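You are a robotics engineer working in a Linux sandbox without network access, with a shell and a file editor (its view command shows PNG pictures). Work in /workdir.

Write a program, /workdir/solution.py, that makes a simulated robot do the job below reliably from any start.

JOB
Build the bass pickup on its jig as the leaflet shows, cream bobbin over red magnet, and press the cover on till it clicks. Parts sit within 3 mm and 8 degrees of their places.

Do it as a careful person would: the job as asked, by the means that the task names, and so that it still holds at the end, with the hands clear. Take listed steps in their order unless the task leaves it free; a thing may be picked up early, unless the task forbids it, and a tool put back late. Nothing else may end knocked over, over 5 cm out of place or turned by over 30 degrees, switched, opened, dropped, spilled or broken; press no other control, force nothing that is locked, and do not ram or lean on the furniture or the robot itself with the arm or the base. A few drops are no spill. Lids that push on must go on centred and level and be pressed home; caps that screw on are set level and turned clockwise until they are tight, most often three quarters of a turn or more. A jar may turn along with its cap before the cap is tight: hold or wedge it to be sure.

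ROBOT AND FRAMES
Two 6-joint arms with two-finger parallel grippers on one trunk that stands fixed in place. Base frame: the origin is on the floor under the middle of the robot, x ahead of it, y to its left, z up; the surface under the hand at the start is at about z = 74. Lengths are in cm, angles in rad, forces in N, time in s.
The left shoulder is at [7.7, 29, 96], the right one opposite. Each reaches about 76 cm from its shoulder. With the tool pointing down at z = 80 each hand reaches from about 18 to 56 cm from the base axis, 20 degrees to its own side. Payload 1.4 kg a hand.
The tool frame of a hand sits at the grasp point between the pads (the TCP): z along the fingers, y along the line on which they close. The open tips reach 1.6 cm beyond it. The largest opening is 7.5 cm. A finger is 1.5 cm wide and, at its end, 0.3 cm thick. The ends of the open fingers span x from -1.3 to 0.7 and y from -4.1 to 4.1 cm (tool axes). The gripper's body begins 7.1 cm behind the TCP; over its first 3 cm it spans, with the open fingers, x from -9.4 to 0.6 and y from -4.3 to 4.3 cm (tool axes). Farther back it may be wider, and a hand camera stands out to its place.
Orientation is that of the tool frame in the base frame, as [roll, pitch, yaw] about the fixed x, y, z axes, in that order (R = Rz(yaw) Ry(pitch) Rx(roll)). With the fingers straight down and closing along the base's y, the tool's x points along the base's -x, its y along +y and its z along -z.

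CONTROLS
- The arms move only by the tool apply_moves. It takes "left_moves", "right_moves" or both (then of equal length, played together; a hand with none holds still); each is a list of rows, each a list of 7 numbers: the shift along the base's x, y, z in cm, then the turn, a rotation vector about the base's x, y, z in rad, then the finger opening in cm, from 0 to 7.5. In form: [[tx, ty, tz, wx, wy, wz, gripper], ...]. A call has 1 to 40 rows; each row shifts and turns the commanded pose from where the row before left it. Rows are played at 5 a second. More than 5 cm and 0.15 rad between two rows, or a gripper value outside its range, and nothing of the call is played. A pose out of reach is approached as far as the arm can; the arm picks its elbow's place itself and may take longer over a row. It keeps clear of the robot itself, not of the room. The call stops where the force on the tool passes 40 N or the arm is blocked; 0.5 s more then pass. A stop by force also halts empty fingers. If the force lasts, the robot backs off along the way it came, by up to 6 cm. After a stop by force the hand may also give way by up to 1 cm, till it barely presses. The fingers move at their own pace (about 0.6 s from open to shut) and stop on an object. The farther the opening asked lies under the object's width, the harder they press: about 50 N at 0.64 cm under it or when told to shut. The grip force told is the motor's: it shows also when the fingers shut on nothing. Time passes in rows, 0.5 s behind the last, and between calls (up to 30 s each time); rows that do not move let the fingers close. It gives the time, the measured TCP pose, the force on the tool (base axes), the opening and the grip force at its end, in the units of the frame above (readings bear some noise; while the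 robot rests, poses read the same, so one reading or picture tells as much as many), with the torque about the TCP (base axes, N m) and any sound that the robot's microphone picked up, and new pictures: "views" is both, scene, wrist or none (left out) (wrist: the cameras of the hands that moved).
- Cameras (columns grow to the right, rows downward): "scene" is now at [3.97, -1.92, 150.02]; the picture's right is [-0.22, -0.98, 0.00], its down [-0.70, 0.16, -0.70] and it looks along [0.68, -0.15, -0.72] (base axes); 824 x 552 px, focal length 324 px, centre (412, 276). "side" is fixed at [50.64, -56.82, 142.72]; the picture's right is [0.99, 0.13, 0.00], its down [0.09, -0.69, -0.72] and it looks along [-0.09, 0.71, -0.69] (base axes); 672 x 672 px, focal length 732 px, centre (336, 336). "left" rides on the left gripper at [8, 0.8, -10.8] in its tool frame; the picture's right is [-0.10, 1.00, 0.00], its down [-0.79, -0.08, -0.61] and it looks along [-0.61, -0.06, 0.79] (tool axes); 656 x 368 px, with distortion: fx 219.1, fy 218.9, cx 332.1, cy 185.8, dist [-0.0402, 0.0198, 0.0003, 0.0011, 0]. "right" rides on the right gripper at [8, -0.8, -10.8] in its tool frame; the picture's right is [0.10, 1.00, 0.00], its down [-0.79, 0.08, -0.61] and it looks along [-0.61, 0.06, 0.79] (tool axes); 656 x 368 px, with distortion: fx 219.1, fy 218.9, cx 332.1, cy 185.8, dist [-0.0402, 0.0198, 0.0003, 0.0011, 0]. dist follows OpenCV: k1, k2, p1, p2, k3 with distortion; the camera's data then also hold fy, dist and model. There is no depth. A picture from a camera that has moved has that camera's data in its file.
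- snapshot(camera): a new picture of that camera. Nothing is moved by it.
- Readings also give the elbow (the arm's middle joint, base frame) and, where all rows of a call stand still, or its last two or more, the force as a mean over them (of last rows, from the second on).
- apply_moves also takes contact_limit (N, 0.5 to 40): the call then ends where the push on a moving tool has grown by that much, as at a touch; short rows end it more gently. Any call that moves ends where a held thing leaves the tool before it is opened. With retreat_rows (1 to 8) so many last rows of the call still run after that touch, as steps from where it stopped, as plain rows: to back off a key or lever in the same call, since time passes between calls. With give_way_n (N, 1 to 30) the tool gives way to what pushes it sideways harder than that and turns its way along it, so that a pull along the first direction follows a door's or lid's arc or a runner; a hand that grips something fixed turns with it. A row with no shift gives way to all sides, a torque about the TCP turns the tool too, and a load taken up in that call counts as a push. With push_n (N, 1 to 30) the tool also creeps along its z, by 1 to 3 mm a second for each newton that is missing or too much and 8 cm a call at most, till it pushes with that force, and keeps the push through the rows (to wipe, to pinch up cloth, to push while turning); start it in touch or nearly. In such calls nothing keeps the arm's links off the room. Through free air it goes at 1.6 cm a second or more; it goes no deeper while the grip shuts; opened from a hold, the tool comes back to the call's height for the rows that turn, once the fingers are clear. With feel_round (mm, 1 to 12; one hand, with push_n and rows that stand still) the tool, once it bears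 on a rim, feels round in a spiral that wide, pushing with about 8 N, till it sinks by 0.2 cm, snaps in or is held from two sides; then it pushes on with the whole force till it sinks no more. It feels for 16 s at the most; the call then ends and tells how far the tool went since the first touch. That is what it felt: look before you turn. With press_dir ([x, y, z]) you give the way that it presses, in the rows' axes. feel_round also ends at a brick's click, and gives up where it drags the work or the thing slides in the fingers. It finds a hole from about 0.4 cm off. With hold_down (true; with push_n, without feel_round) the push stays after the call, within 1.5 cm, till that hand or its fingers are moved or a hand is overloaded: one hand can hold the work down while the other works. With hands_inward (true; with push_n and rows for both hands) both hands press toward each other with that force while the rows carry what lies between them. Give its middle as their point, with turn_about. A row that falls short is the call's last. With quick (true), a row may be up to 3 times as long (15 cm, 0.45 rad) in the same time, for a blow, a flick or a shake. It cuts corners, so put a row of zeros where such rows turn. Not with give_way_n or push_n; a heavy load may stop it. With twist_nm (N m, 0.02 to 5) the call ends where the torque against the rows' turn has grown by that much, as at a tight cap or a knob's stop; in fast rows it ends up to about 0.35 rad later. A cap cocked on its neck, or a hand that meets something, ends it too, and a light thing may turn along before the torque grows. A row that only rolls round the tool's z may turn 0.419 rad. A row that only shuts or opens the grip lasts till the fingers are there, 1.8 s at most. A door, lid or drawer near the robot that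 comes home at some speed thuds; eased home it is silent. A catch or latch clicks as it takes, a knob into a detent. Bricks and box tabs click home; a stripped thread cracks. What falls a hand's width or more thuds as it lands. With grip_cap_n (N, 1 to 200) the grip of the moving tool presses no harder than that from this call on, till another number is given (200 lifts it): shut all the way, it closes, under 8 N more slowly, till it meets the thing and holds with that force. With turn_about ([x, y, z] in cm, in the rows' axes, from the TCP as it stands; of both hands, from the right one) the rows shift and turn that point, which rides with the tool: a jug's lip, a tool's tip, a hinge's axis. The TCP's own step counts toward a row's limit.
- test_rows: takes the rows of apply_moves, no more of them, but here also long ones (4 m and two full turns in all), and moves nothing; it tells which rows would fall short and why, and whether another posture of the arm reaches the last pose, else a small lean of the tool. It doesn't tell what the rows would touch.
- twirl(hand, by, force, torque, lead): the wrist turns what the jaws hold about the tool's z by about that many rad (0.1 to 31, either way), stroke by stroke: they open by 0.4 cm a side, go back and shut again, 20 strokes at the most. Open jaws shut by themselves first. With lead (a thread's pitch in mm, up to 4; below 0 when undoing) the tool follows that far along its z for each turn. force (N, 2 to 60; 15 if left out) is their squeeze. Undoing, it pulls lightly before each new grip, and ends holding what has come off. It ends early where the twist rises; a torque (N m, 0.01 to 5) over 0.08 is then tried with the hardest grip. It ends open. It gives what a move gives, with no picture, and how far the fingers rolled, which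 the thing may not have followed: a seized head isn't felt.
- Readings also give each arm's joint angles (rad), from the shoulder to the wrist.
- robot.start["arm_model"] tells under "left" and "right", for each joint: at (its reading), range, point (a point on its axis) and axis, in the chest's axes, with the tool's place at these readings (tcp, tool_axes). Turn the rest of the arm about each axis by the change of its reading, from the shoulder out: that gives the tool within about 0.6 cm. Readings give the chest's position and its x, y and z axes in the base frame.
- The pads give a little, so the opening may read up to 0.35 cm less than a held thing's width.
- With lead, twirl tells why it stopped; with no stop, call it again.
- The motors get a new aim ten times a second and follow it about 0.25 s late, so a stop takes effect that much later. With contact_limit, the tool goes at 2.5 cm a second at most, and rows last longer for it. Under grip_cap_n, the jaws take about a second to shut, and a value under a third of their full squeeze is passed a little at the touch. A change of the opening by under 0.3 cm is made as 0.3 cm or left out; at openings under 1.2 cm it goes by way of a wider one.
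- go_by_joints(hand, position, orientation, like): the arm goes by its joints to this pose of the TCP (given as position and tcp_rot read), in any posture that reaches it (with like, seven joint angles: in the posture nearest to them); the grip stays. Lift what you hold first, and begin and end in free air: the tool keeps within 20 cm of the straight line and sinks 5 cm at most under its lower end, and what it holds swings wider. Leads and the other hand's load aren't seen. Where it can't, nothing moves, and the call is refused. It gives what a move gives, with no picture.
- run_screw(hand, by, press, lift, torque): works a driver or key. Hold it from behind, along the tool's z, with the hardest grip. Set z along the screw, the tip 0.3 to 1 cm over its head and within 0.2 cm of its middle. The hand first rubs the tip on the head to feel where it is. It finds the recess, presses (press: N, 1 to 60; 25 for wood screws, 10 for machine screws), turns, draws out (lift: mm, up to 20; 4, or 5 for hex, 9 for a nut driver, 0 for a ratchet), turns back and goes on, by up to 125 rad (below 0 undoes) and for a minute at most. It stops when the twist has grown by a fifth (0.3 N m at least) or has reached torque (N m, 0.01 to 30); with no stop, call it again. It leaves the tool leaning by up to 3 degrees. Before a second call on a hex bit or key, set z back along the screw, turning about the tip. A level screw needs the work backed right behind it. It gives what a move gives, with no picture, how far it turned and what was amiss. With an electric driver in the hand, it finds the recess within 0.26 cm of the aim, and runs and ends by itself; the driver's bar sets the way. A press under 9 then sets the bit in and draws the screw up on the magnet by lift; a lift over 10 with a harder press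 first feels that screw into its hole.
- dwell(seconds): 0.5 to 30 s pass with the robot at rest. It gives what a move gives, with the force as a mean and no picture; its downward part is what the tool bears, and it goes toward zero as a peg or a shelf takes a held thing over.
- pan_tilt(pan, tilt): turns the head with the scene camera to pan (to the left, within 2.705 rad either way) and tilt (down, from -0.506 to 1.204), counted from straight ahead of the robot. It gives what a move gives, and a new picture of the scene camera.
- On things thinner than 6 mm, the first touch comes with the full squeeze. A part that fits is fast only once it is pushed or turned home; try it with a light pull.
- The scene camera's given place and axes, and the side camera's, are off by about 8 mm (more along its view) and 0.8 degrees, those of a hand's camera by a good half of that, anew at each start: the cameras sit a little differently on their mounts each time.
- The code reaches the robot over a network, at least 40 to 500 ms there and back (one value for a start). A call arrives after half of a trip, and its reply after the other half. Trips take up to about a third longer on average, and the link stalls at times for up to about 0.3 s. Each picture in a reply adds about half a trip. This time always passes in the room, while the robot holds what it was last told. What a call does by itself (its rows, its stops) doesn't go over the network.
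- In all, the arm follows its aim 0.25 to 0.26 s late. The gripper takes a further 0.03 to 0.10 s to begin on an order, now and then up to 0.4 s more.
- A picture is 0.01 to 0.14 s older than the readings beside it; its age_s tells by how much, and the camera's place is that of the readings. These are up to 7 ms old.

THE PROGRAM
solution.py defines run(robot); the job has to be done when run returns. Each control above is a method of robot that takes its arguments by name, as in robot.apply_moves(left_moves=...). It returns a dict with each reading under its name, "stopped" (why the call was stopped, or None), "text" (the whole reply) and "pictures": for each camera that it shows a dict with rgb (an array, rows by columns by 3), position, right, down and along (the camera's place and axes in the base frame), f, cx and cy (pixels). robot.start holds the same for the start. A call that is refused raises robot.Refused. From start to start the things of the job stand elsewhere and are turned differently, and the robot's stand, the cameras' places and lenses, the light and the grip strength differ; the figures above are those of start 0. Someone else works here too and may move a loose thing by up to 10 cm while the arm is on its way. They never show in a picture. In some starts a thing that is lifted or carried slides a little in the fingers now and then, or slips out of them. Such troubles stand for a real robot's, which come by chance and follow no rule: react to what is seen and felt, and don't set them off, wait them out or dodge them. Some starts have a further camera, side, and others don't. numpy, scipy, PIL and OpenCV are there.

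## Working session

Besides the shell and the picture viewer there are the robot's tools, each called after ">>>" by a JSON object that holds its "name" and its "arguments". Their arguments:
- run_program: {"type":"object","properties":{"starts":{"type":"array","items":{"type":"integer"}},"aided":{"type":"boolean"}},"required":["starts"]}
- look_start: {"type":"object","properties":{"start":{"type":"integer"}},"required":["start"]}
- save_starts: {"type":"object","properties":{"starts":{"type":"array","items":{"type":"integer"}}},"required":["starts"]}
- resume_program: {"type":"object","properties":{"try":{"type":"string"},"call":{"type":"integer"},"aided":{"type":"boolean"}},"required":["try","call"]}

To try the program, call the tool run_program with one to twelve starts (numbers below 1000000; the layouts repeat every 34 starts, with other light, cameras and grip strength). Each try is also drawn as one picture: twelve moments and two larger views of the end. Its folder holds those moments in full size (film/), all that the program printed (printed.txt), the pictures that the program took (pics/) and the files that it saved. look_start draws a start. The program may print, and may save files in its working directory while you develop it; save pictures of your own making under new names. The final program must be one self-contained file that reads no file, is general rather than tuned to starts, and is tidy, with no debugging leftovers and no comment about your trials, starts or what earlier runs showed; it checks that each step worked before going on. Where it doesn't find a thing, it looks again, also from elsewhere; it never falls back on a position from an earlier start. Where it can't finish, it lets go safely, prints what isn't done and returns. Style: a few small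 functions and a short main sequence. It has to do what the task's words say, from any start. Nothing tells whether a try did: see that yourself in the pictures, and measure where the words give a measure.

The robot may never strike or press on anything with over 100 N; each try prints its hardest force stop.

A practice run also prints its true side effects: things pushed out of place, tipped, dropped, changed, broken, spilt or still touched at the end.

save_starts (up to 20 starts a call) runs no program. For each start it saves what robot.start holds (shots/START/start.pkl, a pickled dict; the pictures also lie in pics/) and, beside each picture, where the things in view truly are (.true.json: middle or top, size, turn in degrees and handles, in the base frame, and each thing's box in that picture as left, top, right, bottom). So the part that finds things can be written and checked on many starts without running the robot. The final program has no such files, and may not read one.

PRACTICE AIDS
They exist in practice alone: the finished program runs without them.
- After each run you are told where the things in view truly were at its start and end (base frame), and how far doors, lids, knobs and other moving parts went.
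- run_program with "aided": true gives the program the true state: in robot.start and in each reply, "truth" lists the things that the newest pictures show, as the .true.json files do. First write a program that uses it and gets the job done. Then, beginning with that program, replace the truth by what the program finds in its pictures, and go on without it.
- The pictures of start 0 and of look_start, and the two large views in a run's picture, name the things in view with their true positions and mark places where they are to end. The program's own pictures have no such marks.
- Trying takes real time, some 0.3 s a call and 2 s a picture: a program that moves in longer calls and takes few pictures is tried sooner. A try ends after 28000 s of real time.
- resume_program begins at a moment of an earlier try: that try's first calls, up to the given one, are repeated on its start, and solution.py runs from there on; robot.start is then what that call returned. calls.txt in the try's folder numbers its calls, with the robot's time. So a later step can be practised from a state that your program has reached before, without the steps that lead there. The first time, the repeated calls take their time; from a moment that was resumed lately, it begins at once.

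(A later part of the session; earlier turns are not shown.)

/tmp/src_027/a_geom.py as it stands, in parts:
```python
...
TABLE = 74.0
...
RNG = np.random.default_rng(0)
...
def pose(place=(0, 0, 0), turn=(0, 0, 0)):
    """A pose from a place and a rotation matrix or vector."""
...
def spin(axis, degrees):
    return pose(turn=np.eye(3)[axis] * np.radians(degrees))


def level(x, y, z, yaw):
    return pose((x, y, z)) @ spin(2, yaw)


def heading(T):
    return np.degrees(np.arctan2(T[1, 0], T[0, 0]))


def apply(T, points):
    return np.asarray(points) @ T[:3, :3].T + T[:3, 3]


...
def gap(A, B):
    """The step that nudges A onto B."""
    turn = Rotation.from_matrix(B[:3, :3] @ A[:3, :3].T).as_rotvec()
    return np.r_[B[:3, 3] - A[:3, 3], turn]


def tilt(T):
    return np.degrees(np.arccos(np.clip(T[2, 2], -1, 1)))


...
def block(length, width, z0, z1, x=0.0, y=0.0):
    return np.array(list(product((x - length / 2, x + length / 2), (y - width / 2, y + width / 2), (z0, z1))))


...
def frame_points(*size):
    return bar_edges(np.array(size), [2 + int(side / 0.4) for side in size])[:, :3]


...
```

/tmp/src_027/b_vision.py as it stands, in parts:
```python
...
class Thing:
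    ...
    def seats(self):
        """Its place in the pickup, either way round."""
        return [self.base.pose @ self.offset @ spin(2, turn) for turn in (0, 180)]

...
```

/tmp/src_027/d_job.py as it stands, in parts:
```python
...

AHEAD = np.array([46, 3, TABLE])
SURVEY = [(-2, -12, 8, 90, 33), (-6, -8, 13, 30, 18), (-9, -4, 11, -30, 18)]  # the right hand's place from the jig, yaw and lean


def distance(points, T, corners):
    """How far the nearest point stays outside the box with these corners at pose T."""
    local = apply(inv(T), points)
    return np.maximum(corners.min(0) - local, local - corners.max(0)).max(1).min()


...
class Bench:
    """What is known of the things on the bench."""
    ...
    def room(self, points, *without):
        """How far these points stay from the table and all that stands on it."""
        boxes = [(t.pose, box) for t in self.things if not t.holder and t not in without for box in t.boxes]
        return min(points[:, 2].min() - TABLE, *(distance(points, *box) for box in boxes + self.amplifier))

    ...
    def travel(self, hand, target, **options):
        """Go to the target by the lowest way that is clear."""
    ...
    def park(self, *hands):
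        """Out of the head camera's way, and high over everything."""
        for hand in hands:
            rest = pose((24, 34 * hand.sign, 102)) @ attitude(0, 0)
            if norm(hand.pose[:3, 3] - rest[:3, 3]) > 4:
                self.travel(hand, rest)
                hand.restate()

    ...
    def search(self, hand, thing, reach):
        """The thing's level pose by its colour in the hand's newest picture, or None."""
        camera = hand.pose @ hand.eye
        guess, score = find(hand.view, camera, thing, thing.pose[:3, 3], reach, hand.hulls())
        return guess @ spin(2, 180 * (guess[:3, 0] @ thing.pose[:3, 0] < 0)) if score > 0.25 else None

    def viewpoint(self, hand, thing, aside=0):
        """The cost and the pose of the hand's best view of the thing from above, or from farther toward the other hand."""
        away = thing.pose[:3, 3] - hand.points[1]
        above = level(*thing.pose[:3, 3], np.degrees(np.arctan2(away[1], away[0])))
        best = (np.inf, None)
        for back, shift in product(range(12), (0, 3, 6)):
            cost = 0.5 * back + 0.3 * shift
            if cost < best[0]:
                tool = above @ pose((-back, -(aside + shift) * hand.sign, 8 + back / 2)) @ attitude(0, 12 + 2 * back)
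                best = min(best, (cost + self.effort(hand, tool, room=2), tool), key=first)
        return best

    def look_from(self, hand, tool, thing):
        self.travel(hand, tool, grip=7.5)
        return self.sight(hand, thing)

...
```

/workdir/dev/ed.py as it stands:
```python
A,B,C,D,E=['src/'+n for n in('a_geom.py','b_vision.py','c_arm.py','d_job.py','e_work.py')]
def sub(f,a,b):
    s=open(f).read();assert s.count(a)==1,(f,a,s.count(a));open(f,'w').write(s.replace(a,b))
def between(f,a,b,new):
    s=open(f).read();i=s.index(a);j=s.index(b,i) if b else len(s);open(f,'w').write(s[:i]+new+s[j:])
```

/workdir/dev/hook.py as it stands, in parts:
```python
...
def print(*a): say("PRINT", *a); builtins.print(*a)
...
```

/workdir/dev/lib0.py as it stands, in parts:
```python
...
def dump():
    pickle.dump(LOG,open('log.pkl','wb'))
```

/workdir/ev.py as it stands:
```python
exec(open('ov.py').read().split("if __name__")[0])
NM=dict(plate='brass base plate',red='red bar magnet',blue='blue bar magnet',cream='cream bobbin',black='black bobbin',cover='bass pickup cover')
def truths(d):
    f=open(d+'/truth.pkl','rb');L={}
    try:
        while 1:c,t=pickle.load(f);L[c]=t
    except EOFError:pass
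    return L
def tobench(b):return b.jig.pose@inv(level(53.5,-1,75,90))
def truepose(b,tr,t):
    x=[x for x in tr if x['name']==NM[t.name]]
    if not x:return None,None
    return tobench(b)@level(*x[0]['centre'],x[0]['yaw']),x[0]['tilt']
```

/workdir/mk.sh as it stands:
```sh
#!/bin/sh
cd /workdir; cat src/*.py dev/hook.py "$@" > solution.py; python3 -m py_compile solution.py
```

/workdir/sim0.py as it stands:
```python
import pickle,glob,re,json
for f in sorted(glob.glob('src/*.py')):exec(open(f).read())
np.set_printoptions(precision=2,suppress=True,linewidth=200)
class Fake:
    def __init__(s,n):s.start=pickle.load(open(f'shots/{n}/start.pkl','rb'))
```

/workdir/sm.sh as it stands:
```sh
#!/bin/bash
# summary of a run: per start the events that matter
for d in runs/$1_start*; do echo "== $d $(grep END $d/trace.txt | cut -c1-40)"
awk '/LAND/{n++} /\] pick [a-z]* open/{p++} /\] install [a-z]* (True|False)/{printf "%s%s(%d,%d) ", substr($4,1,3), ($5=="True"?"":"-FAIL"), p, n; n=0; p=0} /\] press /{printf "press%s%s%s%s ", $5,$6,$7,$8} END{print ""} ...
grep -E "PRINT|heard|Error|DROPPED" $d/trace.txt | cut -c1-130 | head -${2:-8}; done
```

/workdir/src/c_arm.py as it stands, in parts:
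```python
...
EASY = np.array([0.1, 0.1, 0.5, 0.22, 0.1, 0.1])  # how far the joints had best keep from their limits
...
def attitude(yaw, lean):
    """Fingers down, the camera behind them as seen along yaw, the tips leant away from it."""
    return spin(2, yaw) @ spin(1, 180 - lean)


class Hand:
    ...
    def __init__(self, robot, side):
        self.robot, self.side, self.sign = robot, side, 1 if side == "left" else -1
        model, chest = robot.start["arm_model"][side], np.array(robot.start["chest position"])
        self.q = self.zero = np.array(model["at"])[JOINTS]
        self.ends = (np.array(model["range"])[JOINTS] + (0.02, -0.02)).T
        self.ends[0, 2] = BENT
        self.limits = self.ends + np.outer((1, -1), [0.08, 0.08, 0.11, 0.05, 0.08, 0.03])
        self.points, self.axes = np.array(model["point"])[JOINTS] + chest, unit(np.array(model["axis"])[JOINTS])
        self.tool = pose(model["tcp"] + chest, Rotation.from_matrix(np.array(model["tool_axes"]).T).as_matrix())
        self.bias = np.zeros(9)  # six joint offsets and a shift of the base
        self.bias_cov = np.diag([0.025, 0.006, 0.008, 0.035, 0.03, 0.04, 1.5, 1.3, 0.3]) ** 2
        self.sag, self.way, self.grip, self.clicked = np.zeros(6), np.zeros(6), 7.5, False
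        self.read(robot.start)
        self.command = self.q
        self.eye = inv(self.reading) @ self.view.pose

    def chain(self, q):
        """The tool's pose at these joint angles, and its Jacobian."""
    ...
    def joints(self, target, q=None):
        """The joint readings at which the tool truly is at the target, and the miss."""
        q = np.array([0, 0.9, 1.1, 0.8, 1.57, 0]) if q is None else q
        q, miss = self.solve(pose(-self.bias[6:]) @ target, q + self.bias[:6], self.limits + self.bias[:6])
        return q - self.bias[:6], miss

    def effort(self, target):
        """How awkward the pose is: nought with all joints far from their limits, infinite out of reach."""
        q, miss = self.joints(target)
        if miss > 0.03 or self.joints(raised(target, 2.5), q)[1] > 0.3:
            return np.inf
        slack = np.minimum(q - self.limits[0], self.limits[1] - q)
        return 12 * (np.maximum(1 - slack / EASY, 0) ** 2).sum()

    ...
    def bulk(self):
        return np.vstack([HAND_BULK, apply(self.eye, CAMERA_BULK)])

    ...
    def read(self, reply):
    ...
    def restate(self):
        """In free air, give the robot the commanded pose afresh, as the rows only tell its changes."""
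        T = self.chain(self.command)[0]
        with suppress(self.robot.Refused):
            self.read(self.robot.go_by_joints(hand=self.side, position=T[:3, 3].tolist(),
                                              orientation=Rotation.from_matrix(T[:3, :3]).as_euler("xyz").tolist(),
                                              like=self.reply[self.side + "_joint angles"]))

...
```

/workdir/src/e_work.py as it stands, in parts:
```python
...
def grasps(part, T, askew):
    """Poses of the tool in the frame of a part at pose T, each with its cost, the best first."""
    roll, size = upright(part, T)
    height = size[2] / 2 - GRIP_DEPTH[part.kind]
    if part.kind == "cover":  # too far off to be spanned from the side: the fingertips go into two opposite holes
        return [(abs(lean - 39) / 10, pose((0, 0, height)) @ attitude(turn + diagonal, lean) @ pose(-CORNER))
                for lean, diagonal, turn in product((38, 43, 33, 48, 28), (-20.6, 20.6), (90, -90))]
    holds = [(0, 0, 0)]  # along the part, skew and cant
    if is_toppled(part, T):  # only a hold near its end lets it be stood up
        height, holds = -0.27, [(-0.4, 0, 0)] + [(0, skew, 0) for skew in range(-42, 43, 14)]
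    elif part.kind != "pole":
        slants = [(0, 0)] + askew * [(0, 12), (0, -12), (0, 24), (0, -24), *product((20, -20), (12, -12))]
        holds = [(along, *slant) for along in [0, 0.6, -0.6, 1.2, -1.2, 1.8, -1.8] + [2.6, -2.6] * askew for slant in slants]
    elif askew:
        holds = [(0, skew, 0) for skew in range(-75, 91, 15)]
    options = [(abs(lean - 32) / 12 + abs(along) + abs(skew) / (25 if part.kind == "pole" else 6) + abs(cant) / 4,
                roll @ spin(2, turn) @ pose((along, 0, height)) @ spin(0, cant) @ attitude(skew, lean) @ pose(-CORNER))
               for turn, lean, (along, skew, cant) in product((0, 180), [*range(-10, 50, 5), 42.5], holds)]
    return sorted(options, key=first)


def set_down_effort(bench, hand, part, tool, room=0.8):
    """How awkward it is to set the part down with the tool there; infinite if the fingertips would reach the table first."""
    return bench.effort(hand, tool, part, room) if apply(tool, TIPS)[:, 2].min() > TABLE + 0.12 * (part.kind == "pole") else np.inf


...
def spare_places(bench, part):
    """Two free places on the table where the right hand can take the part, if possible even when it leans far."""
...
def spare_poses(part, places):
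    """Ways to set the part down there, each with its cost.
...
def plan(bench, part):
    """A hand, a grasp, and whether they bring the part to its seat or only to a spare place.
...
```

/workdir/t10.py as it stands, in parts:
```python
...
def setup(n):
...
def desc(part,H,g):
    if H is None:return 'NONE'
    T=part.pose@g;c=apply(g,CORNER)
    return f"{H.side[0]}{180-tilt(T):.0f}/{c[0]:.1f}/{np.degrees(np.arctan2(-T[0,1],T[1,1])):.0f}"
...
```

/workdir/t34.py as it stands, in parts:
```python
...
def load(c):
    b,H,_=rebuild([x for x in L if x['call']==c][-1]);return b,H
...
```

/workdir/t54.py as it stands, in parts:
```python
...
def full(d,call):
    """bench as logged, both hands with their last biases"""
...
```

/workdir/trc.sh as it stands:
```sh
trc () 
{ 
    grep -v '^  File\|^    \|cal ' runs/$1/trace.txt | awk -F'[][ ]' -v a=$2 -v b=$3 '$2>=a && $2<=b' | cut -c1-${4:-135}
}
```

```bash
cd /workdir; . ./trc.sh; trc 028_start68 85 125 520 | cut -c1-520 | head -50; ./sm.sh 028 0 | cut -c1-200
```

```text
[87 261s]   l blue 0.75#0 [0.65/153 dh 0.25] d 0.14/0.1 at[56.61 19.04 74.4 ] 96 25
[94 282s]   l blue* 0.37#0 [0.61/127 dh 0.04] d 0.04/2.1 
[94 282s]   l blue* 0.41#0  d 0.03/0.6 
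[94 282s] pick blue open 1.11 corner [ 0.04  0.04 -0.17]
[101 304s]   release [ 0.03 -0.02  0.02] [-0.   -0.01 -0.03] [ 0.24 -0.37  3.03] sag [ 1. -6. -6. -2. -2.  3.]
[101 304s] put_aside blue None
[104 310s]   l blue 0.73#8(0.74) [0.66/288 dh 0.06] d 0.21/2.1 at[34.98 -2.   74.33] 89 0
[104 310s] plan blue right True tilt 43 yaw 89 at [ 0.    0.   -0.12] q [ 33.  32. 126.  -6.  54. -51.]
[107 322s]   r blue 0.00#0 [0.61/213 dh 0.17] d 0.00/0.0 at[34.98 -2.   74.33] 89 0
[107 322s]   r blue 0.00#0  d 0.00/0.0 at[34.98 -2.   74.33] 89 0
[107 322s] pick MISHAP it is not where it was seen
[107 322s] PRINT blue: it is not where it was seen; trying again
[111 331s]   ! apply_moves None right hand out of reach, approached as far as the arm can: row 7 (row 7: the arm would meet the robot's body; short by 2.0 cm and 0.017 rad)
[111 331s] PRINT blue: out of reach; trying again
[114 337s]   ! apply_moves None right hand out of reach, approached as far as the arm can: row 4 (row 4: the arm would meet the robot's body; short by 2.5 cm and 0.0 rad)
[114 337s] PRINT blue: out of reach; trying again
[117 342s]   ! apply_moves None right hand out of reach, approached as far as the arm can: row 4 (row 4: the arm would meet the robot's body; short by 2.1 cm and 0.0 rad)
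[117 342s] PRINT blue: out of reach; trying again
[120 347s]   ! apply_moves None right hand out of reach, approached as far as the arm can: row 4 (row 4: the arm would meet the robot's body; short by 2.5 cm and 0.0 rad)
[120 347s] PRINT blue: out of reach; trying again
[123 352s]   ! apply_moves None right hand out of reach, approached as far as the arm can: row 4 (row 4: the arm would meet the robot's body; short by 2.6 cm and 0.0 rad)
[123 352s] PRINT blue: out of reach; trying again
== runs/028_start61 [438 1211s] END cpu 50 pics {'left': 28,
pla(1,1) red(2,1) blu(2,1) cre(1,1) bla(1,3) pol(1,1) pol(1,1) pol(1,1) pol(1,1) pol(1,1) pol(1,1) pol(1,1) pol(1,1) cov(3,2) press(True,('r',21.5,10.4)) 
== runs/028_start65 [451 1115s] END cpu 50 pics {'left': 42,
pla(1,1) red(3,2) blu(2,1) cre(1,1) bla(1,2) pol(1,1) pol(1,2) pol(1,1) pol(1,4) pol(1,1) pol(1,1) pol(1,1) pol(1,1) cov(1,2) press(True,('l',21.2,10.2)) 
== runs/028_start66 [440 1233s] END cpu 47 pics {'left': 27,
pla(1,1) red(2,1) blu(2,1) cre(1,5) bla(1,1) pol(1,1) pol(1,2) pol(1,1) pol(1,3) pol(1,1) pol(1,1) pol(1,1) pol(1,1) cov(1,1) press(True,('l',21.5,10.5)) 
== runs/028_start67 [426 1172s] END cpu 47 pics {'left': 35,
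pla(1,1) red(2,1) blu(2,4) cre(1,2) bla(1,1) pol(1,1) pol(1,1) pol(1,2) pol(1,1) pol(1,1) pol(1,1) pol(1,1) pol(1,1) cov(1,2) press(True,('l',22.6,10.4)) 
== runs/028_start68 [152 406s] END cpu 26 pics {'left': 20, 
pla(1,1) red(2,1) 
== runs/028_start69 [418 1200s] END cpu 48 pics {'left': 82,
pla(1,1) red(2,1) blu(3,1) cre(1,1) bla(1,1) pol(1,1) pol(1,2) pol(1,1) pol(1,1) pol(1,1) pol(1,1) pol(1,1) pol(1,1) cov(1,1) press(True,('l',19.8,10.5)) 
== runs/028_start70 [421 1058s] END cpu 46 pics {'left': 32,
pla(1,1) red(2,2) blu(2,1) cre(1,1) bla(1,2) pol(1,2) pol(1,2) pol(1,1) pol(1,1) pol(1,2) pol(1,1) pol(1,1) pol(1,1) cov(1,1) press(True,('l',21.2,10.4)) 
== runs/028_start71 [411 1058s] END cpu 47 pics {'left': 86,
pla(1,1) red(2,2) blu(2,2) cre(1,2) bla(1,1) pol(1,1) pol(1,1) pol(1,2) pol(1,1) pol(1,1) pol(1,1) pol(1,1) pol(1,1) cov(1,1) press(True,('l',24.4,11.5)) 
== runs/028_start72 [15 50s] END cpu 8 pics {'left': 4, 'rig

== runs/028_start73 [402 999s] END cpu 44 pics {'left': 61, 
pla(1,1) red(2,1) blu(2,1) cre(1,1) bla(1,1) pol(1,1) pol(1,1) pol(1,1) pol(1,1) pol(1,1) pol(1,1) pol(1,1) pol(1,1) cov(1,4) press(True,('l',21.3,11.1)) 
== runs/028_start74 [397 1010s] END cpu 49 pics {'left': 49,
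pla(1,1) red(2,2) blu(2,1) cre(1,1) bla(1,1) pol(1,1) pol(1,1) pol(1,1) pol(1,1) pol(1,2) pol(1,1) pol(1,1) pol(1,1) cov(1,1) press(True,('l',21.6,10.4)) 
== runs/028_start75 [499 1467s] END cpu 55 pics {'left': 35,
pla(1,1) red(2,1) blu(2,1) cre(1,4) bla(1,2) pol(1,1) pol(1,2) pol(1,1) pol(1,1) pol(1,1) pol(1,3) pol(2,7) pol(1,6) cov(1,1) press(True,('l',19.2,10.4)) 
```

```bash
cd /workdir; python3 - <<'E'
import cv2,numpy as np,glob
a=cv2.imread(sorted(glob.glob('runs/028_start68/film/*.png'))[-2]);b=cv2.imread('start0/pics/000_side.png')
print(a.shape,b.shape)
a=cv2.resize(a,None,fx=560/a.shape[0],fy=560/a.shape[0]);b=cv2.resize(b,(560,560))
cv2.imwrite('m0.png',np.hstack([a,b]))
E
cat > t59.py <<'E'
exec(open('t54.py').read().split("if __name__=='__main__':\n  for s,c")[0])
b=full('runs/028_start68',107);p=b.parts[2];p.pose=level(25.4,-2.2,74.3,80)
for H in b.hands:
    c,T=b.viewpoint(H,p);print(H.side,c,T[:3,3],180-tilt(T),np.degrees(H.joints(T)[0]),apply(T,H.bulk()).min(0),apply(T,H.bulk()).max(0))
print(H.points,H.axes,H.zero,H.tool)
E
python3 t59.py
```

```text
(400, 640, 3) (672, 672, 3)
left 0.0 [25.4 -2.2 82.3] 11.999999999999972 [58.81 31.87 99.35 39.93 90.27 -3.65] [ 18.04 -10.97  89.12] [ 33.62  10.39 110.76]
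right 0.0 [25.4 -2.2 82.3] 11.999999999999972 [ 54.62  20.77 116.53  30.6   87.95  -5.68] [ 17.89 -14.47  89.12] [ 33.79   6.63 110.76]
[[  5.99 -30.    91.92]
 [  7.91 -29.42  96.01]
 [ 13.96 -27.61 121.64]
 [ 38.11 -20.4  120.57]
 [ 41.96 -19.25 113.2 ]
 [ 38.19 -20.33 109.64]] [[ 0.    0.    1.  ]
 [-0.29  0.96  0.  ]
 [-0.29  0.96  0.  ]
 [-0.29  0.96  0.  ]
 [-0.96 -0.29 -0.01]
 [ 0.01  0.01 -1.  ]] [0.29 0.24 1.61 1.28 1.56 0.29] [[ -1.    -0.     0.01  33.87]
 [ -0.     1.     0.01 -20.15]
 [ -0.01   0.01  -1.    96.52]
 [  0.     0.     0.     1.  ]]
```

View /workdir/m0.png

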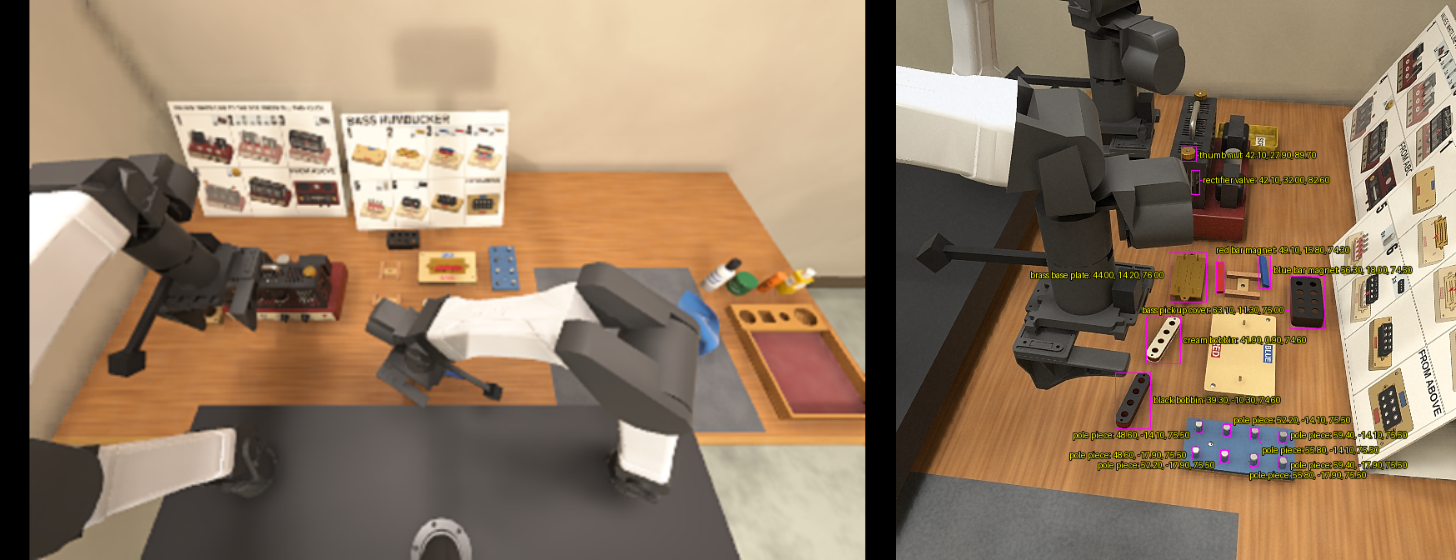

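```bash
cd /workdir; cat > dev/x6.py <<'E'
def _run(robot):
    bench = Bench(robot); bench.jig.pose = bench.tray.pose = bench.rest.pose = level(50, 0, 60, 0)
    for p in bench.parts: p.pose = level(50, 0, 60, 0)
    rng = np.random.default_rng(1); L = []
    for hand in bench.hands:
        other = [h for h in bench.hands if h is not hand][0]
        bench.park(other)
        bench.travel(hand, pose((36, 5 * hand.sign, 88)) @ attitude(-40 * hand.sign, 15)); hand.restate()
        n = 0
        while n < 260:
            T = pose((rng.uniform(17, 34), hand.sign * rng.uniform(-15, 25), rng.uniform(75.5, 86) + 12 * (rng.random() < 0.15))) @ attitude(-hand.sign * rng.uniform(-20, 110), rng.uniform(-5, 45))
            q, miss = hand.joints(T)
            if miss > 0.03 or apply(T, hand.bulk())[:, 0].min() < 13: continue
            g = gap(hand.chain(hand.command)[0], T); n += 1
            r = robot.r.test_rows(**{hand.side + "_moves": [[*map(float, g), 7.5]]})
            L.append((hand.side, T, q, apply(T, hand.bulk()), r["text"]))
    pickle.dump(L, open("body.pkl", "wb"))
E
./mk.sh dev/x6.py
```

```text
(no output)
```

>>> {"name": "run_program", "arguments": {"starts": [68], "aided": true}}

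```text
start 68: the program ran to its end; ended at 192 s after 528 calls; force stops 0; side effects: none; picture: runs/029_start68/film.png
truly, at the start (base frame, cm): brass base plate middle [44.0, 14.2, 76.0], turned -90.0 degrees; red bar magnet middle [49.1, 15.8, 74.3], turned -86.0 degrees; cream bobbin middle [41.9, 0.9, 74.6], turned -107.0 degrees; blue bar magnet middle [56.3, 18.0, 74.5], turned -84.0 degrees; black bobbin middle [39.3, -10.3, 74.6], turned -103.0 degrees; pole piece middle [48.6, -14.1, 75.5], turned -90.0 degrees; pole piece middle [48.6, -17.9, 75.5], turned -90.0 degrees; pole piece middle [52.2, -14.1, 75.5], turned -90.0 degrees; pole piece middle [52.2, -17.9, 75.5], turned -90.0 degrees; pole piece middle [55.8, -14.1, 75.5], turned -90.0 degrees; pole piece middle [55.8, -17.9, 75.5], turned -90.0 degrees; pole piece middle [59.4, -14.1, 75.5], turned -90.0 degrees; pole piece middle [59.4, -17.9, 75.5], turned -90.0 degrees; bass pickup cover middle [63.1, 11.3, 75.0], turned -88.0 degrees; thumb nut middle [42.1, 48.1, 89.7], turned -90.0 degrees; valve cage middle [42.1, 38.0, 86.0], turned -90.0 degrees
truly, at the end (base frame, cm): brass base plate middle [44.0, 14.2, 76.0], turned -90.0 degrees; red bar magnet middle [49.1, 15.8, 74.3], turned -86.0 degrees; cream bobbin middle [41.9, 0.9, 74.6], turned -107.0 degrees; blue bar magnet middle [56.3, 18.0, 74.5], turned -84.0 degrees; black bobbin middle [39.3, -10.3, 74.6], turned -103.0 degrees; pole piece middle [48.6, -14.1, 75.5], turned -90.0 degrees; pole piece middle [48.6, -17.9, 75.5], turned -90.0 degrees; pole piece middle [52.2, -14.1, 75.5], turned -90.0 degrees; pole piece middle [52.2, -17.9, 75.5], turned -90.0 degrees; pole piece middle [55.8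, -14.1, 75.5], turned -90.0 degrees; pole piece middle [55.8, -17.9, 75.5], turned -90.0 degrees; pole piece middle [59.4, -14.1, 75.5], turned -90.0 degrees; pole piece middle [59.4, -17.9, 75.5], turned -90.0 degrees; bass pickup cover middle [63.1, 11.3, 75.0], turned -88.0 degrees; thumb nut middle [42.1, 27.9, 89.7], turned -90.0 degrees; valve cage middle [42.1, 38.0, 86.0], turned -90.0 degrees
```

```bash
cd /workdir; cat > t60.py <<'E'
exec(open('sim0.py').read())
L=pickle.load(open('runs/029_start68/body.pkl','rb'))
from collections import Counter
print(Counter(re.sub(r'[\d.]+','#',l[4])[:200] for l in L).most_common(8))
bad=np.array(['body' in l[4] for l in L]);print(bad.mean())
res=[]
for xf in np.arange(15,26,.5):
  for zt in range(84,104,2):
    for zb in (70,80,84):
      box=block(40,80,zb,zt,x=xf-20);d=np.array([distance(l[3],np.eye(4),box) for l in L])
      res.append((((d>0)&bad).sum()*3+((d<=0)&~bad).sum(),((d>0)&bad).sum(),((d<=0)&~bad).sum(),xf,zt,zb))
for r in sorted(res)[:8]:print(r)
for r in sorted([r for r in res if r[1]==0])[:4]:print(r)
E
python3 t60.py
```

```text
[('every row is in reach', 473), ("right hand would fall short: row # (row #: the arm would meet the robot's body; short by # cm and # rad; no clear posture reaches the last pose from here; it does with the tool turned by [-#, #, #] ra", 11), ("left hand would fall short: row # (row #: the arm would meet the robot's body; short by # cm and # rad; no clear posture reaches the last pose from here; it does with the tool turned by [-#, #, -#] ra", 9), ("right hand would fall short: row # (row #: the arm would meet the robot's body; short by # cm and # rad; no clear posture reaches the last pose from here)", 8), ("left hand would fall short: row # (row #: the arm would meet the robot's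 body; short by # cm and # rad; no clear posture reaches the last pose from here)", 7), ("left hand would fall short: row # (row #: the arm would meet the robot's body; short by # cm and # rad; no clear posture reaches the last pose from here; it does with the tool turned by [#, #, -#] rad", 6), ("left hand would fall short: row # (row #: the arm would meet the robot's body; short by # cm and # rad; no clear posture reaches the last pose from here; it does with the tool turned by [#, #, #] rad ", 2), ("left hand would fall short: row # (row #: the arm would meet the robot's body; short by # cm and # rad; no clear posture reaches the last pose from here; it does with the tool turned by [-#, #, #] rad", 2)]
0.09038461538461538
(np.int64(72), np.int64(6), np.int64(54), np.float64(16.5), 92, 84)
(np.int64(74), np.int64(2), np.int64(68), np.float64(17.0), 92, 84)
(np.int64(74), np.int64(5), np.int64(59), np.float64(16.5), 92, 70)
(np.int64(74), np.int64(5), np.int64(59), np.float64(16.5), 92, 80)
(np.int64(75), np.int64(1), np.int64(72), np.float64(17.0), 92, 70)
(np.int64(75), np.int64(1), np.int64(72), np.float64(17.0), 92, 80)
(np.int64(78), np.int64(14), np.int64(36), np.float64(16.0), 92, 70)
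(np.int64(78), np.int64(14), np.int64(36), np.float64(16.0), 92, 80)
(np.int64(84), np.int64(0), np.int64(84), np.float64(17.0), 94, 84)
(np.int64(88), np.int64(0), np.int64(88), np.float64(17.0), 94, 70)
(np.int64(88), np.int64(0), np.int64(88), np.float64(17.0), 94, 80)
(np.int64(88), np.int64(0), np.int64(88), np.float64(17.5), 92, 70)
```

```bash
cd /workdir; cat > t60.py <<'E'
exec(open('sim0.py').read())
L=pickle.load(open('runs/029_start68/body.pkl','rb'))
bad=np.array(['body' in l[4] for l in L]);Ts=np.array([l[1] for l in L])
short=np.array([float(re.search(r'short by ([\d.]+)',l[4])[1]) if 'body' in l[4] else 0 for l in L])
res=[]
for x in range(-10,22,2):
  for z in range(-30,0,2):
    P=Ts[:,:3,:3]@np.array([x,0,z])+Ts[:,:3,3]
    for xf in range(12,22,1):
     for zt in range(84,98,2):
      for zb in (70,84):
        d=norm(np.maximum(np.c_[P[:,0]-xf,np.maximum(P[:,2]-zt,zb-P[:,2])],0),axis=1)
        for r in (2,4,6):
            hit=d<r;res.append(((~hit&bad).sum()+(hit&~bad).sum(),(~hit&bad).sum(),x,z,xf,zt,zb,r))
for r in sorted(res)[:10]:print(*r)
for l,s in zip(L,short):
    if s:
        T=l[1];c=apply(T,(8,0,-10.8));print(l[0][0],T[:3,3].round(0),round(180-tilt(T)),round(np.degrees(np.arctan2(-T[0,1],T[1,1]))),c.round(0),l[3][:,0].min().round(1),s) if RNG.random()<.4 else 0
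E
python3 t60.py
```

```text
15 13 -6 -12 19 94 70 4
15 13 -6 -12 19 94 84 4
15 13 -4 -10 17 90 70 6
15 13 -4 -10 17 90 84 6
16 9 -4 -10 19 92 70 4
16 9 -4 -10 19 92 84 4
17 9 -4 -10 17 92 70 6
17 9 -4 -10 17 92 84 6
17 9 -4 -8 19 90 70 4
17 9 -4 -8 19 90 84 4
l [ 22. -15.  82.] 9 -89 [21. -5. 92.] 16.1 0.5
l [20. 25. 83.] 14 -63 [16. 34. 92.] 13.4 1.5
l [23.  5. 76.] 9 -106 [26. 14. 85.] 16.1 1.1
l [ 22. -13.  82.] 25 -110 [26. -2. 88.] 15.2 0.4
l [ 20. -11.  77.] 5 -83 [19. -2. 87.] 14.8 3.9
l [29. 13. 76.] 32 -20 [18. 17. 80.] 14.0 2.2
l [ 22. -13.  78.] 41 -92 [22. -0. 81.] 16.2 1.9
l [ 20. -11.  84.] 1 -75 [18. -3. 95.] 14.7 1.5
l [21. 17. 81.] 29 -98 [23. 29. 87.] 15.2 1.9
l [20. 24. 84.] 19 -103 [23. 35. 92.] 13.9 1.2
r [ 20. -18.  81.] 3 92 [ 20. -26.  92.] 14.2 2.7
r [ 20. -21.  78.] 24 95 [ 21. -32.  85.] 13.7 5.0
r [26. -0. 77.] 20 45 [18. -8. 84.] 14.9 0.7
r [ 22. -19.  82.] 28 84 [ 20. -31.  88.] 15.3 1.3
r [31.  3. 80.] 30 -5 [19.  4. 86.] 15.6 0.4
r [20.  9. 80.] 5 90 [20.  0. 90.] 14.8 3.3
r [ 21. -20.  76.] 12 102 [ 23. -30.  85.] 14.3 3.4
r [ 22. -10.  81.] 14 54 [ 16. -18.  89.] 13.2 0.6
```

```bash
cd /workdir; cat > /tmp/e.py <<'E'
exec(open('dev/ed.py').read())
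sub(D,"AHEAD = np.array([46, 3, TABLE])\n","AHEAD = np.array([46, 3, TABLE])\nDECK = block(40, 80, 60, 92.5, x=-1.5)  # the robot's own, from which it keeps the hands\n")
sub(D,"for box in boxes + self.amplifier))","for box in boxes + self.amplifier + [(pose(), DECK)]))")
between(D,'        best = (np.inf, None)\n        for back, shift','    def look_from','''        best = (np.inf, None)
        for back, turn in product(range(12), (0, 25, -25, 50, -50, 75, -75)):
            cost = 0.5 * back + abs(turn) / 30
            if cost < best[0]:
                tool = above @ spin(2, turn) @ pose((-back, -aside * hand.sign, 8 + back / 2)) @ attitude(0, 12 + 2 * back)
                best = min(best, (cost + self.effort(hand, tool, room=2), tool), key=first)
        return best

''')
sub(C,"        self.read(robot.start)\n","        self.barred = []  # joint angles that the robot would not go to\n        self.read(robot.start)\n")
sub(C,"        return 12 * (np.maximum(1 - slack / EASY, 0) ** 2).sum()","        return 12 * (np.maximum(1 - slack / EASY, 0) ** 2).sum() + 3 * sum(norm(q - bar) < 0.25 for bar in self.barred)")
sub(C,"                self.command = self.q\n                raise","                self.barred += [] if self.reply[\"stopped\"] else [path[-1]]\n                self.command = self.q\n                raise")
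between(E,'        slants = [(0, 0)] + askew','    elif askew:','''        holds = list(product((0, 0.6, -0.6, 1.2, -1.2, 1.8, -1.8), [0], [0]))
        if askew:
            slants = [*product([0], (0, 12, -12, 24, -24)), *product((20, -20), (12, -12))]
            holds = [(along, *slant) for along in (0, 0.6, -0.6, 1.2, -1.2, 1.8, -1.8, 2.6, -2.6) for slant in slants]
''')
E
python3 /tmp/e.py; cat > t61.py <<'E'
# fuzz: parts moved by up to 10 cm
exec(open('t10.py').read().split("if __name__")[0])
rng=np.random.default_rng(int(sys.argv[1])+100*int(sys.argv[2]));N=0;BAD=0
for n in range(int(sys.argv[1]),34,2):
    b=setup(n);t0=time.time()
    for H in b.hands:H.bias[:6]=rng.normal(0,1,6)*[.02,.006,.008,.03,.03,.03];H.bias[6:]=rng.normal(0,1,3)*[.5,.5,.1]
    for p in b.parts:
        if p.kind!='pole':
          starts=[p.pose]+([spare_places(b,p)[0]] if p.kind=='magnet' else [])
          for k0,T0 in enumerate(starts):
            for _ in range(50):
                a=rng.uniform(0,6.3);r=rng.uniform(4,10);T=level(T0[0,3]+r*np.cos(a),T0[1,3]+r*np.sin(a),74+p.size[2]/2+1.2*(p.kind=='plate'),heading(T0)+rng.uniform(-25,25))
                if T[0,3]<71 and b.room(apply(T,frame_points(*p.size[:2]+.4,.1)),p)>0.1:break
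            p.pose=T;p.taken=bool(k0);s=f"{n} {p.name} {T[:2,3].round(1)} {heading(T):.0f}";N+=1;ok=False
            if min(b.viewpoint(h,p)[0] for h in b.hands)>99:s+=' NOVIEW'
            else:
              for k in range(3):
                try:H,g,direct=plan(b,p)
                except Mishap:s+=' NONE';break
                s+=' '+desc(p,H,g)
                if direct:ok=True;break
                P=spare_places(b,p)
                if min(set_down_effort(b,H,p,T@g,.4) for c,T in spare_poses(p,P))>99:s+=' NOPLACE';break
                p.pose=P[0];p.taken=True;s+=">"
              else:s+=' LOOP'
            if not ok:BAD+=1;print(s,flush=True)
        p.pose=p.seats()[0];p.fixed=True
print('done',BAD,'of',N)
E
(timeout 550 python3 t61.py 0 0 > /tmp/f0.txt 2>&1 &  timeout 550 python3 t61.py 1 0 > /tmp/f1.txt 2>&1; wait); cat /tmp/f0.txt /tmp/f1.txt
```

```text
20 plate [50.6 12.7] -67 NONE
done 1 of 136
1 plate [45.6 19.5] -77 NONE
9 plate [53.  18.1] -83 NONE
15 cover [67.1  0.2] -69 NONE
33 cover [70.4  3.5] -69 NONE
done 4 of 136
```

```bash
cd /workdir; . ./trc.sh; trc 028_start61 355 425 150 | grep -v "^\[[0-9]* [0-9]*s\]   ! \|MISHAP"; trc 028_start75 385 465 150 | grep "LAND\|pick\|plan\|install\|put\|OFF" | sed 's/ [0-9.]*\/-\?[0-9.]* \?//g'
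```

```text
[358 1000s]   l cover 0.72#0 [0.68/664 dh 0.11] d 1.18/3.3 at[63.46 10.71 75.11] 90 2
[358 1000s]   l cover 0.72#0  d 0.08/1.8 at[63.47 10.68 75.04] 89 0
[358 1000s] plan cover left True tilt 38 yaw -21 at [0.   0.   0.65] q [20. 61. 66. 11. 88. -4.]
[359 1003s]   l cover 0.20#0 [0.64/237 dh 0.21] d 0.00/0.0 at[63.47 10.68 75.04] 89 0
[359 1003s]   l cover 0.21#0  d 0.00/0.0 at[63.47 10.68 75.04] 89 0
[359 1003s] PRINT cover: it is not where it was seen; trying again
[361 1007s]   l cover 0.78#4(0.78) [0.67/669 dh 0.19] d 1.12/1.5 at[61.6   5.18 75.04] 88 0
[361 1007s] plan cover left True tilt 38 yaw -22 at [0.   0.   0.65] q [26. 61. 64. 12. 91.  0.]
[362 1011s]   l cover 0.82#0 [0.59/376 dh 0.11] d 0.08/0.1 at[61.6   5.12 74.99] 89 0
[364 1016s]   l cover 0.84#0 [0.54/414 dh 0.35] d 0.07/0.4 at[61.66  5.09 74.99] 88 0
[368 1026s]   l cover* 0.81#1(0.28) [0.56/439 dh 0.27] d 0.28/1.3 
[368 1026s] pick cover open 5.03 corner [-0.05 -0.08  0.89]
[369 1029s] PRINT cover: stopped in row 7 (left hand): the held thing left the tool; the commanded pose is now the measured one; trying again
[371 1033s]   l cover 0.58#2(0.51) [0.49/680 dh 0.23] d 4.17/26.9 at[55.1  -2.03 77.82] 89 26
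[371 1033s] plan cover right True tilt 24 yaw 18 at [0.   0.   0.65] q [25. 64. 48. 44. 83.  8.]
[374 1045s]   r cover 0.45#0 [0.48/390 dh 0.27] d 0.25/0.5 at[55.1  -1.78 77.8 ] 90 27
[376 1050s]   r cover 0.43#0 [0.50/390 dh 0.31] d 0.04/0.2 at[55.12 -1.75 77.83] 90 26
[382 1067s] PRINT cover: it is not in the hand; trying again
[384 1072s]   r cover 0.55#2(0.35) [0.39/650 0.63/191 dh 0.23] d 4.07/26.2 at[55.13  0.11 77.74] 90 26
[384 1072s] plan cover right False tilt 25 yaw 19 at [0.   0.   0.65] q [27. 67. 42. 45. 82.  9.]
[385 1076s]   r cover 0.62#0 [0.54/355 dh 0.25] d 0.20/0.4 at[54.99  0.02 77.85] 90 26
[388 1084s]   r cover 0.57#0 [0.54/356 dh 0.03] d 0.07/0.3 at[54.97  0.08 77.88] 91 26
[391 1091s]   r cover* 0.56#0 [0.47/538 dh 0.09] d 0.29/0.6 
[391 1091s] pick cover open 5.03 corner [ 0.01 -0.03  0.92]
[398 1111s]   release [ 0.04 -0.    0.02] [ 0.04 -0.    0.03] [0.24 0.21 2.86] sag [ 0. -6. -7. -2. -5. -1.]
[398 1111s] put_aside cover None
[400 1116s]   r cover 0.57#4(0.57) [0.58/396 dh 0.25] d 0.47/2.1 at[37.58  0.21 75.03] 91 0
[400 1116s] plan cover right True tilt 38 yaw -20 at [0.   0.   0.65] q [ 50.  40. 103.  22. 122.  64.]
[401 1121s]   r cover 0.64#0 [0.46/467 dh 0.24] d 0.15/0.3 at[37.73  0.16 75.02] 91 0
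[403 1125s]   r cover 0.65#0 [0.45/432 0.62/170 dh 0.22] d 0.11/0.2 at[37.83  0.18 75.02] 91 0
[406 1133s]   r cover* 0.57#0 [0.44/384 0.68/127 dh 0.13] d 0.26/0.6 
[406 1133s] pick cover open 5.03 corner [-0.02  0.03  0.92]
[413 1158s]   LAND [0.62/264 dh 0.12] 0.20/0.26 0.09/-0.12 0.11/-0.09 0.09/0.17 from [-0.04 -0.03  2.75] to [ 0.08 -0.08  1.65 -0.01 -0.33  0.03] F3.2
[416 1168s]   LAND [0.65/265 dh 0.06] 0.06/-0.16 0.04/0.04 from [-0.1  -0.07  2.66] to [-0.05 -0.2   0.71 -0.    0.3  -0.15] F1.1
[419 1174s]   release [0.11 0.   0.02] [ 0.08 -0.02 -0.15] [0.22 0.1  2.65] sag [ -2. -17.  10. -11.  -9.  -7.]
[421 1179s]   r cover 0.58#2(0.58) [0.70/235 dh 0.07] d 0.73/0.0 OFF[ 0.09  0.03 -0.   -0.01  0.03  0.08]
[421 1179s] install cover True
[388 1146s]   r pole 0.25#0 [0.55/626 dh 0.10] dOFF[-0.03  0.03 -0.2   0.   -0.21  0.  ]
[388 1146s]   r pole 0.37#4(0.24)  dOFF[ 0.28  0.17  1.22  0.   -0.   -0.  ]
[388 1146s] plan pole right True tilt 30 yaw 25 at [0.   0.   0.35] q [31. 49. 76. 24. 92.  8.]
[389 1152s]   r pole 0.48#0 [0.51/564 dh 0.13] dOFF[ 0.32  0.19  1.19 -0.04 -0.06 -0.  ]
[391 1157s]   r pole 0.39#0 [0.53/530 dh 0.03] dOFF[ 0.34  0.22  1.2  -0.08 -0.05 -0.  ]
[394 1165s] pick pole open 0.78 corner [-0.02 -0.02  0.28]
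[402 1192s]   LAND [0.50/483 dh 0.07]0.13/-0.160.14/0.09 from [-0.27 -0.04  1.68] to [-0.07  0.05  0.31  0.26 -0.1   0.65] F0.7
[412 1215s]   r pole 0.42#0 [0.54/632 dh 0.10] dOFF[-0.06  0.03 -0.1  -0.16 -0.4  -0.  ]
[412 1215s] install pole True
[412 1215s] plan pole right True tilt 30 yaw 25 at [0.   0.   0.35] q [15. 55. 73. 21. 84. -6.]
[420 1239s] pick pole open 0.78 corner [-0.11 -0.02  0.38]
[428 1267s]   LAND [0.48/515 dh 0.07]0.27/0.180.13/0.16 from [-0.   -0.03  1.75] to [ 0.36  0.01  1.23  0.4  -1.01  0.2 ] F4.3
[431 1278s]   LAND [0.49/514 dh 0.10]0.08/-0.02 from [-0.17 -0.21  1.58] to [-0.   -0.14  1.24  0.34 -0.38  0.35] F4.0
[436 1295s]   LAND [0.48/510 dh 0.10]0.22/0.240.06/-0.10 from [-0.18 -0.17  1.49] to [ 0.07 -0.08  1.24  0.05 -0.23  0.42] F4.
[440 1309s]   LAND [0.49/512 dh 0.12]0.11/-0.09from [-0.14 -0.16  1.53] to [ 0.09 -0.04  1.22  0.23 -0.46  0.39] F4.4
[442 1316s]   LAND [0.48/516 dh 0.05]from [-0.12 -0.13  1.37] to [ 0.01 -0.08  1.22 -0.11  0.02  0.35] F5.5
[446 1330s]   LAND [0.48/499 dh 0.11]0.23/0.25from [-0.21  0.05  1.73] to [-0.14 -0.03  0.28 -0.07 -0.14  0.21] F0.3
[456 1352s]   r pole 0.38#0 [0.55/645 dh 0.10] dOFF[-0.1   0.   -0.07  0.3  -0.78 -0.  ]
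[456 1352s] install pole True
[460 1365s] plan cover left True tilt 38 yaw 13 at [0.   0.   0.65] q [ 20.  57.  72.  15. 110.  26.]
[461 1369s] pick MISHAP it is not where it was seen
[463 1374s] plan cover left True tilt 33 yaw 14 at [0.   0.   0.65] q [  8.  53.  78.  16. 102.  18.]
```

```bash
cd /workdir; for f in src/*.py; do awk -v f=$f 'length>120{print f":"NR": "$0}' $f; done
```

```text
src/a_geom.py:177: SIZES = dict(jig=(15, 9.6, 2.0), tray=(14, 7, 1.15), rest=(3.5, 2.0, 0.3), plate=(9.3, 5.0, 0.25), magnet=(7.2, 1.2, 0.6),
src/a_geom.py:181:              amplifier=[block(14.2, 32, 0, 5.8, x=-7.1), block(6, 28, 0, 11.8, x=-3.5), block(7, 29.4, 0, 17.5, x=-10.2)])
src/b_vision.py:166:     """The four strongest picture edges along each normal, as offsets in pixels and weights; with a hue, those that bound it."""
src/b_vision.py:176:         own = [np.clip((view.tints(path[:, 2:-2] + s * normals[:, None]) @ hue[0] - hue[1]) * 3 + 0.5, 0, 1) for s in (2, -2)]
src/b_vision.py:240:     best = fits[np.argmax([found.match * (found.seen / most) ** (0.2 if thing.kind == "pole" else 0.5) - option[2] for found, option in zip(fits, options)])]
src/c_arm.py:99:         self.clicked |= any(line.startswith("heard") and ("snap" in line or "click" in line) for line in reply["text"].split("\n"))
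src/c_arm.py:192:         self.play([aim + back + 2 * self.way * FRICTION] * 3 + [aim + back * 0.6 ** k for k in range(7)] + [aim] * 2, **options)
src/d_job.py:7: SURVEY = [(-2, -12, 8, 90, 33), (-6, -8, 13, 30, 18), (-9, -4, 11, -30, 18)]  # the right hand's place from the jig, yaw and lean
src/d_job.py:48:         self.poles = [self.add("pole", "pole", bobbin, x, 0, 0.3, -65) for bobbin in (black, cream) for x in POLE_X[::-1]]
src/d_job.py:62:         return min(points[:, 2].min() - TABLE, *(distance(points, *box) for box in boxes + self.amplifier + [(pose(), DECK)]))
src/d_job.py:106:         labels = apply(inv(view.pose) @ self.jig.pose, [(x, y, 1) for y in (3.7, -3.7) for x in np.linspace(-1.5, 1.5, 9)])
src/d_job.py:118:             self.amplifier = [(pose((chassis[:, 0].max(), end + np.copysign(16, end), TABLE)), box) for box in BOXES["amplifier"]]
src/d_job.py:186:         """The cost and the pose of the hand's best view of the thing from above, or from farther toward the other hand."""
src/d_job.py:193:                 tool = above @ spin(2, turn) @ pose((-back, -aside * hand.sign, 8 + back / 2)) @ attitude(0, 12 + 2 * back)
src/d_job.py:213:         """Measure a part that may have been moved, and may lie at any height or on its edge. False if it isn't there."""
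src/d_job.py:240:             measure(part, sights, (level(*part.pose[:3, 3], heading(part.pose)) @ inv(roll), doubt(0.2, 0.2, 0.2, 0.2, 0.2, 2), 0))
src/d_job.py:261:         """Measure a pole: in a free hole or socket, or wherever else the bench has changed since it stood in the tray."""
src/d_job.py:264:         change = differences(grid, [(view, frame, hulls + [0.8 * apply(frame @ cover.pose, rim)]) for view, frame, hulls in old], sights)
src/d_job.py:281:         lies = [(raised(stand, 0.4), doubt(0.3, 0.3, 0.03, 0.1, 0.1, 0), 0), (stand, doubt(0.3, 0.3, 0.2, 12, 12, 0), 0.08)]
src/d_job.py:290:         """Note how the bench looks while the pole is in the tray; after that, find it. Any free hole may become its own."""
src/d_job.py:318:             self.travel(hand, pose(self.jig.pose[:3, 3] + (-7, 7 * hand.sign, 12)) @ attitude(yaw * hand.sign, lean), look=True)
src/d_job.py:320:                 hand.eye = fit([(hand.view, finger_edges(hand.opening), inv)], hand.eye, doubt(0.4, 0.4, 0.55, 0.4, 0.4, 0.4)).pose
src/e_work.py:7: LANDING = dict(plate=(1.25, 0.65, 0.7), magnet=(1.55, 0.1, 0.22), bobbin=(1.15, 0.5, 0.63), pole=(1.6, 0.8, 0.7), cover=(2.6, 1.3, 1.4))
src/e_work.py:47:     """How awkward it is to set the part down with the tool there; infinite if the fingertips would reach the table first."""
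src/e_work.py:48:     return bench.effort(hand, tool, part, room) if apply(tool, TIPS)[:, 2].min() > TABLE + 0.12 * (part.kind == "pole") else np.inf
src/e_work.py:64:             cost += min((extra + set_down_effort(bench, hand, part, goal @ grasp) for extra, goal in goals), default=np.inf)
src/e_work.py:105:         there, *way = choose(bench, part, part.pose, spare_poses(part, places), part.kind in ("magnet", "pole") or tilt(part.pose) > 8)
src/e_work.py:124:     return norm(step[:2]) < 0.26 and abs(corners[:, 2].max()) < (0.5 if part.kind == "cover" else 0.2) and norm(step[3:]) < 0.09
src/e_work.py:178:     tools = [(cost + abs(pitch) / 2, raised(T, abs(np.radians(pitch)) * part.size[0] / 2) @ spin(1, pitch) @ inv(part.pose))
src/e_work.py:220:     sweep = unit((hand.pose @ hand.eye)[:2, 2]) * (part.kind not in ("magnet", "pole"))  # the camera is least sure of depth
src/e_work.py:230:         if corners[:, 2].max() < home and norm(step[:2]) < 0.5 and (part.kind != "magnet" or abs(corners[:, 1]).max() < 0.1):
src/e_work.py:234:         elif abs(step[2] / ON_TOP.get(part.kind, np.inf) - 1) < 0.2:  # its known height tells how far it is from the camera
src/e_work.py:245:     tools = ((hand, top @ attitude(yaw, lean) @ pose(-CORNER)) for hand, lean, yaw in product(hands, range(20, 50, 4), (90, -90)))
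src/e_work.py:293:                 pressed = not pressed and part.kind != "magnet" and tilt(part.pose) < 15 and norm(part.misfit()[0][:2]) < 0.26
src/e_work.py:358:         print(f"Not done: {mishap}. Not in place:", ", ".join(part.name for part in bench.parts if not part.fixed) or "nothing")
```

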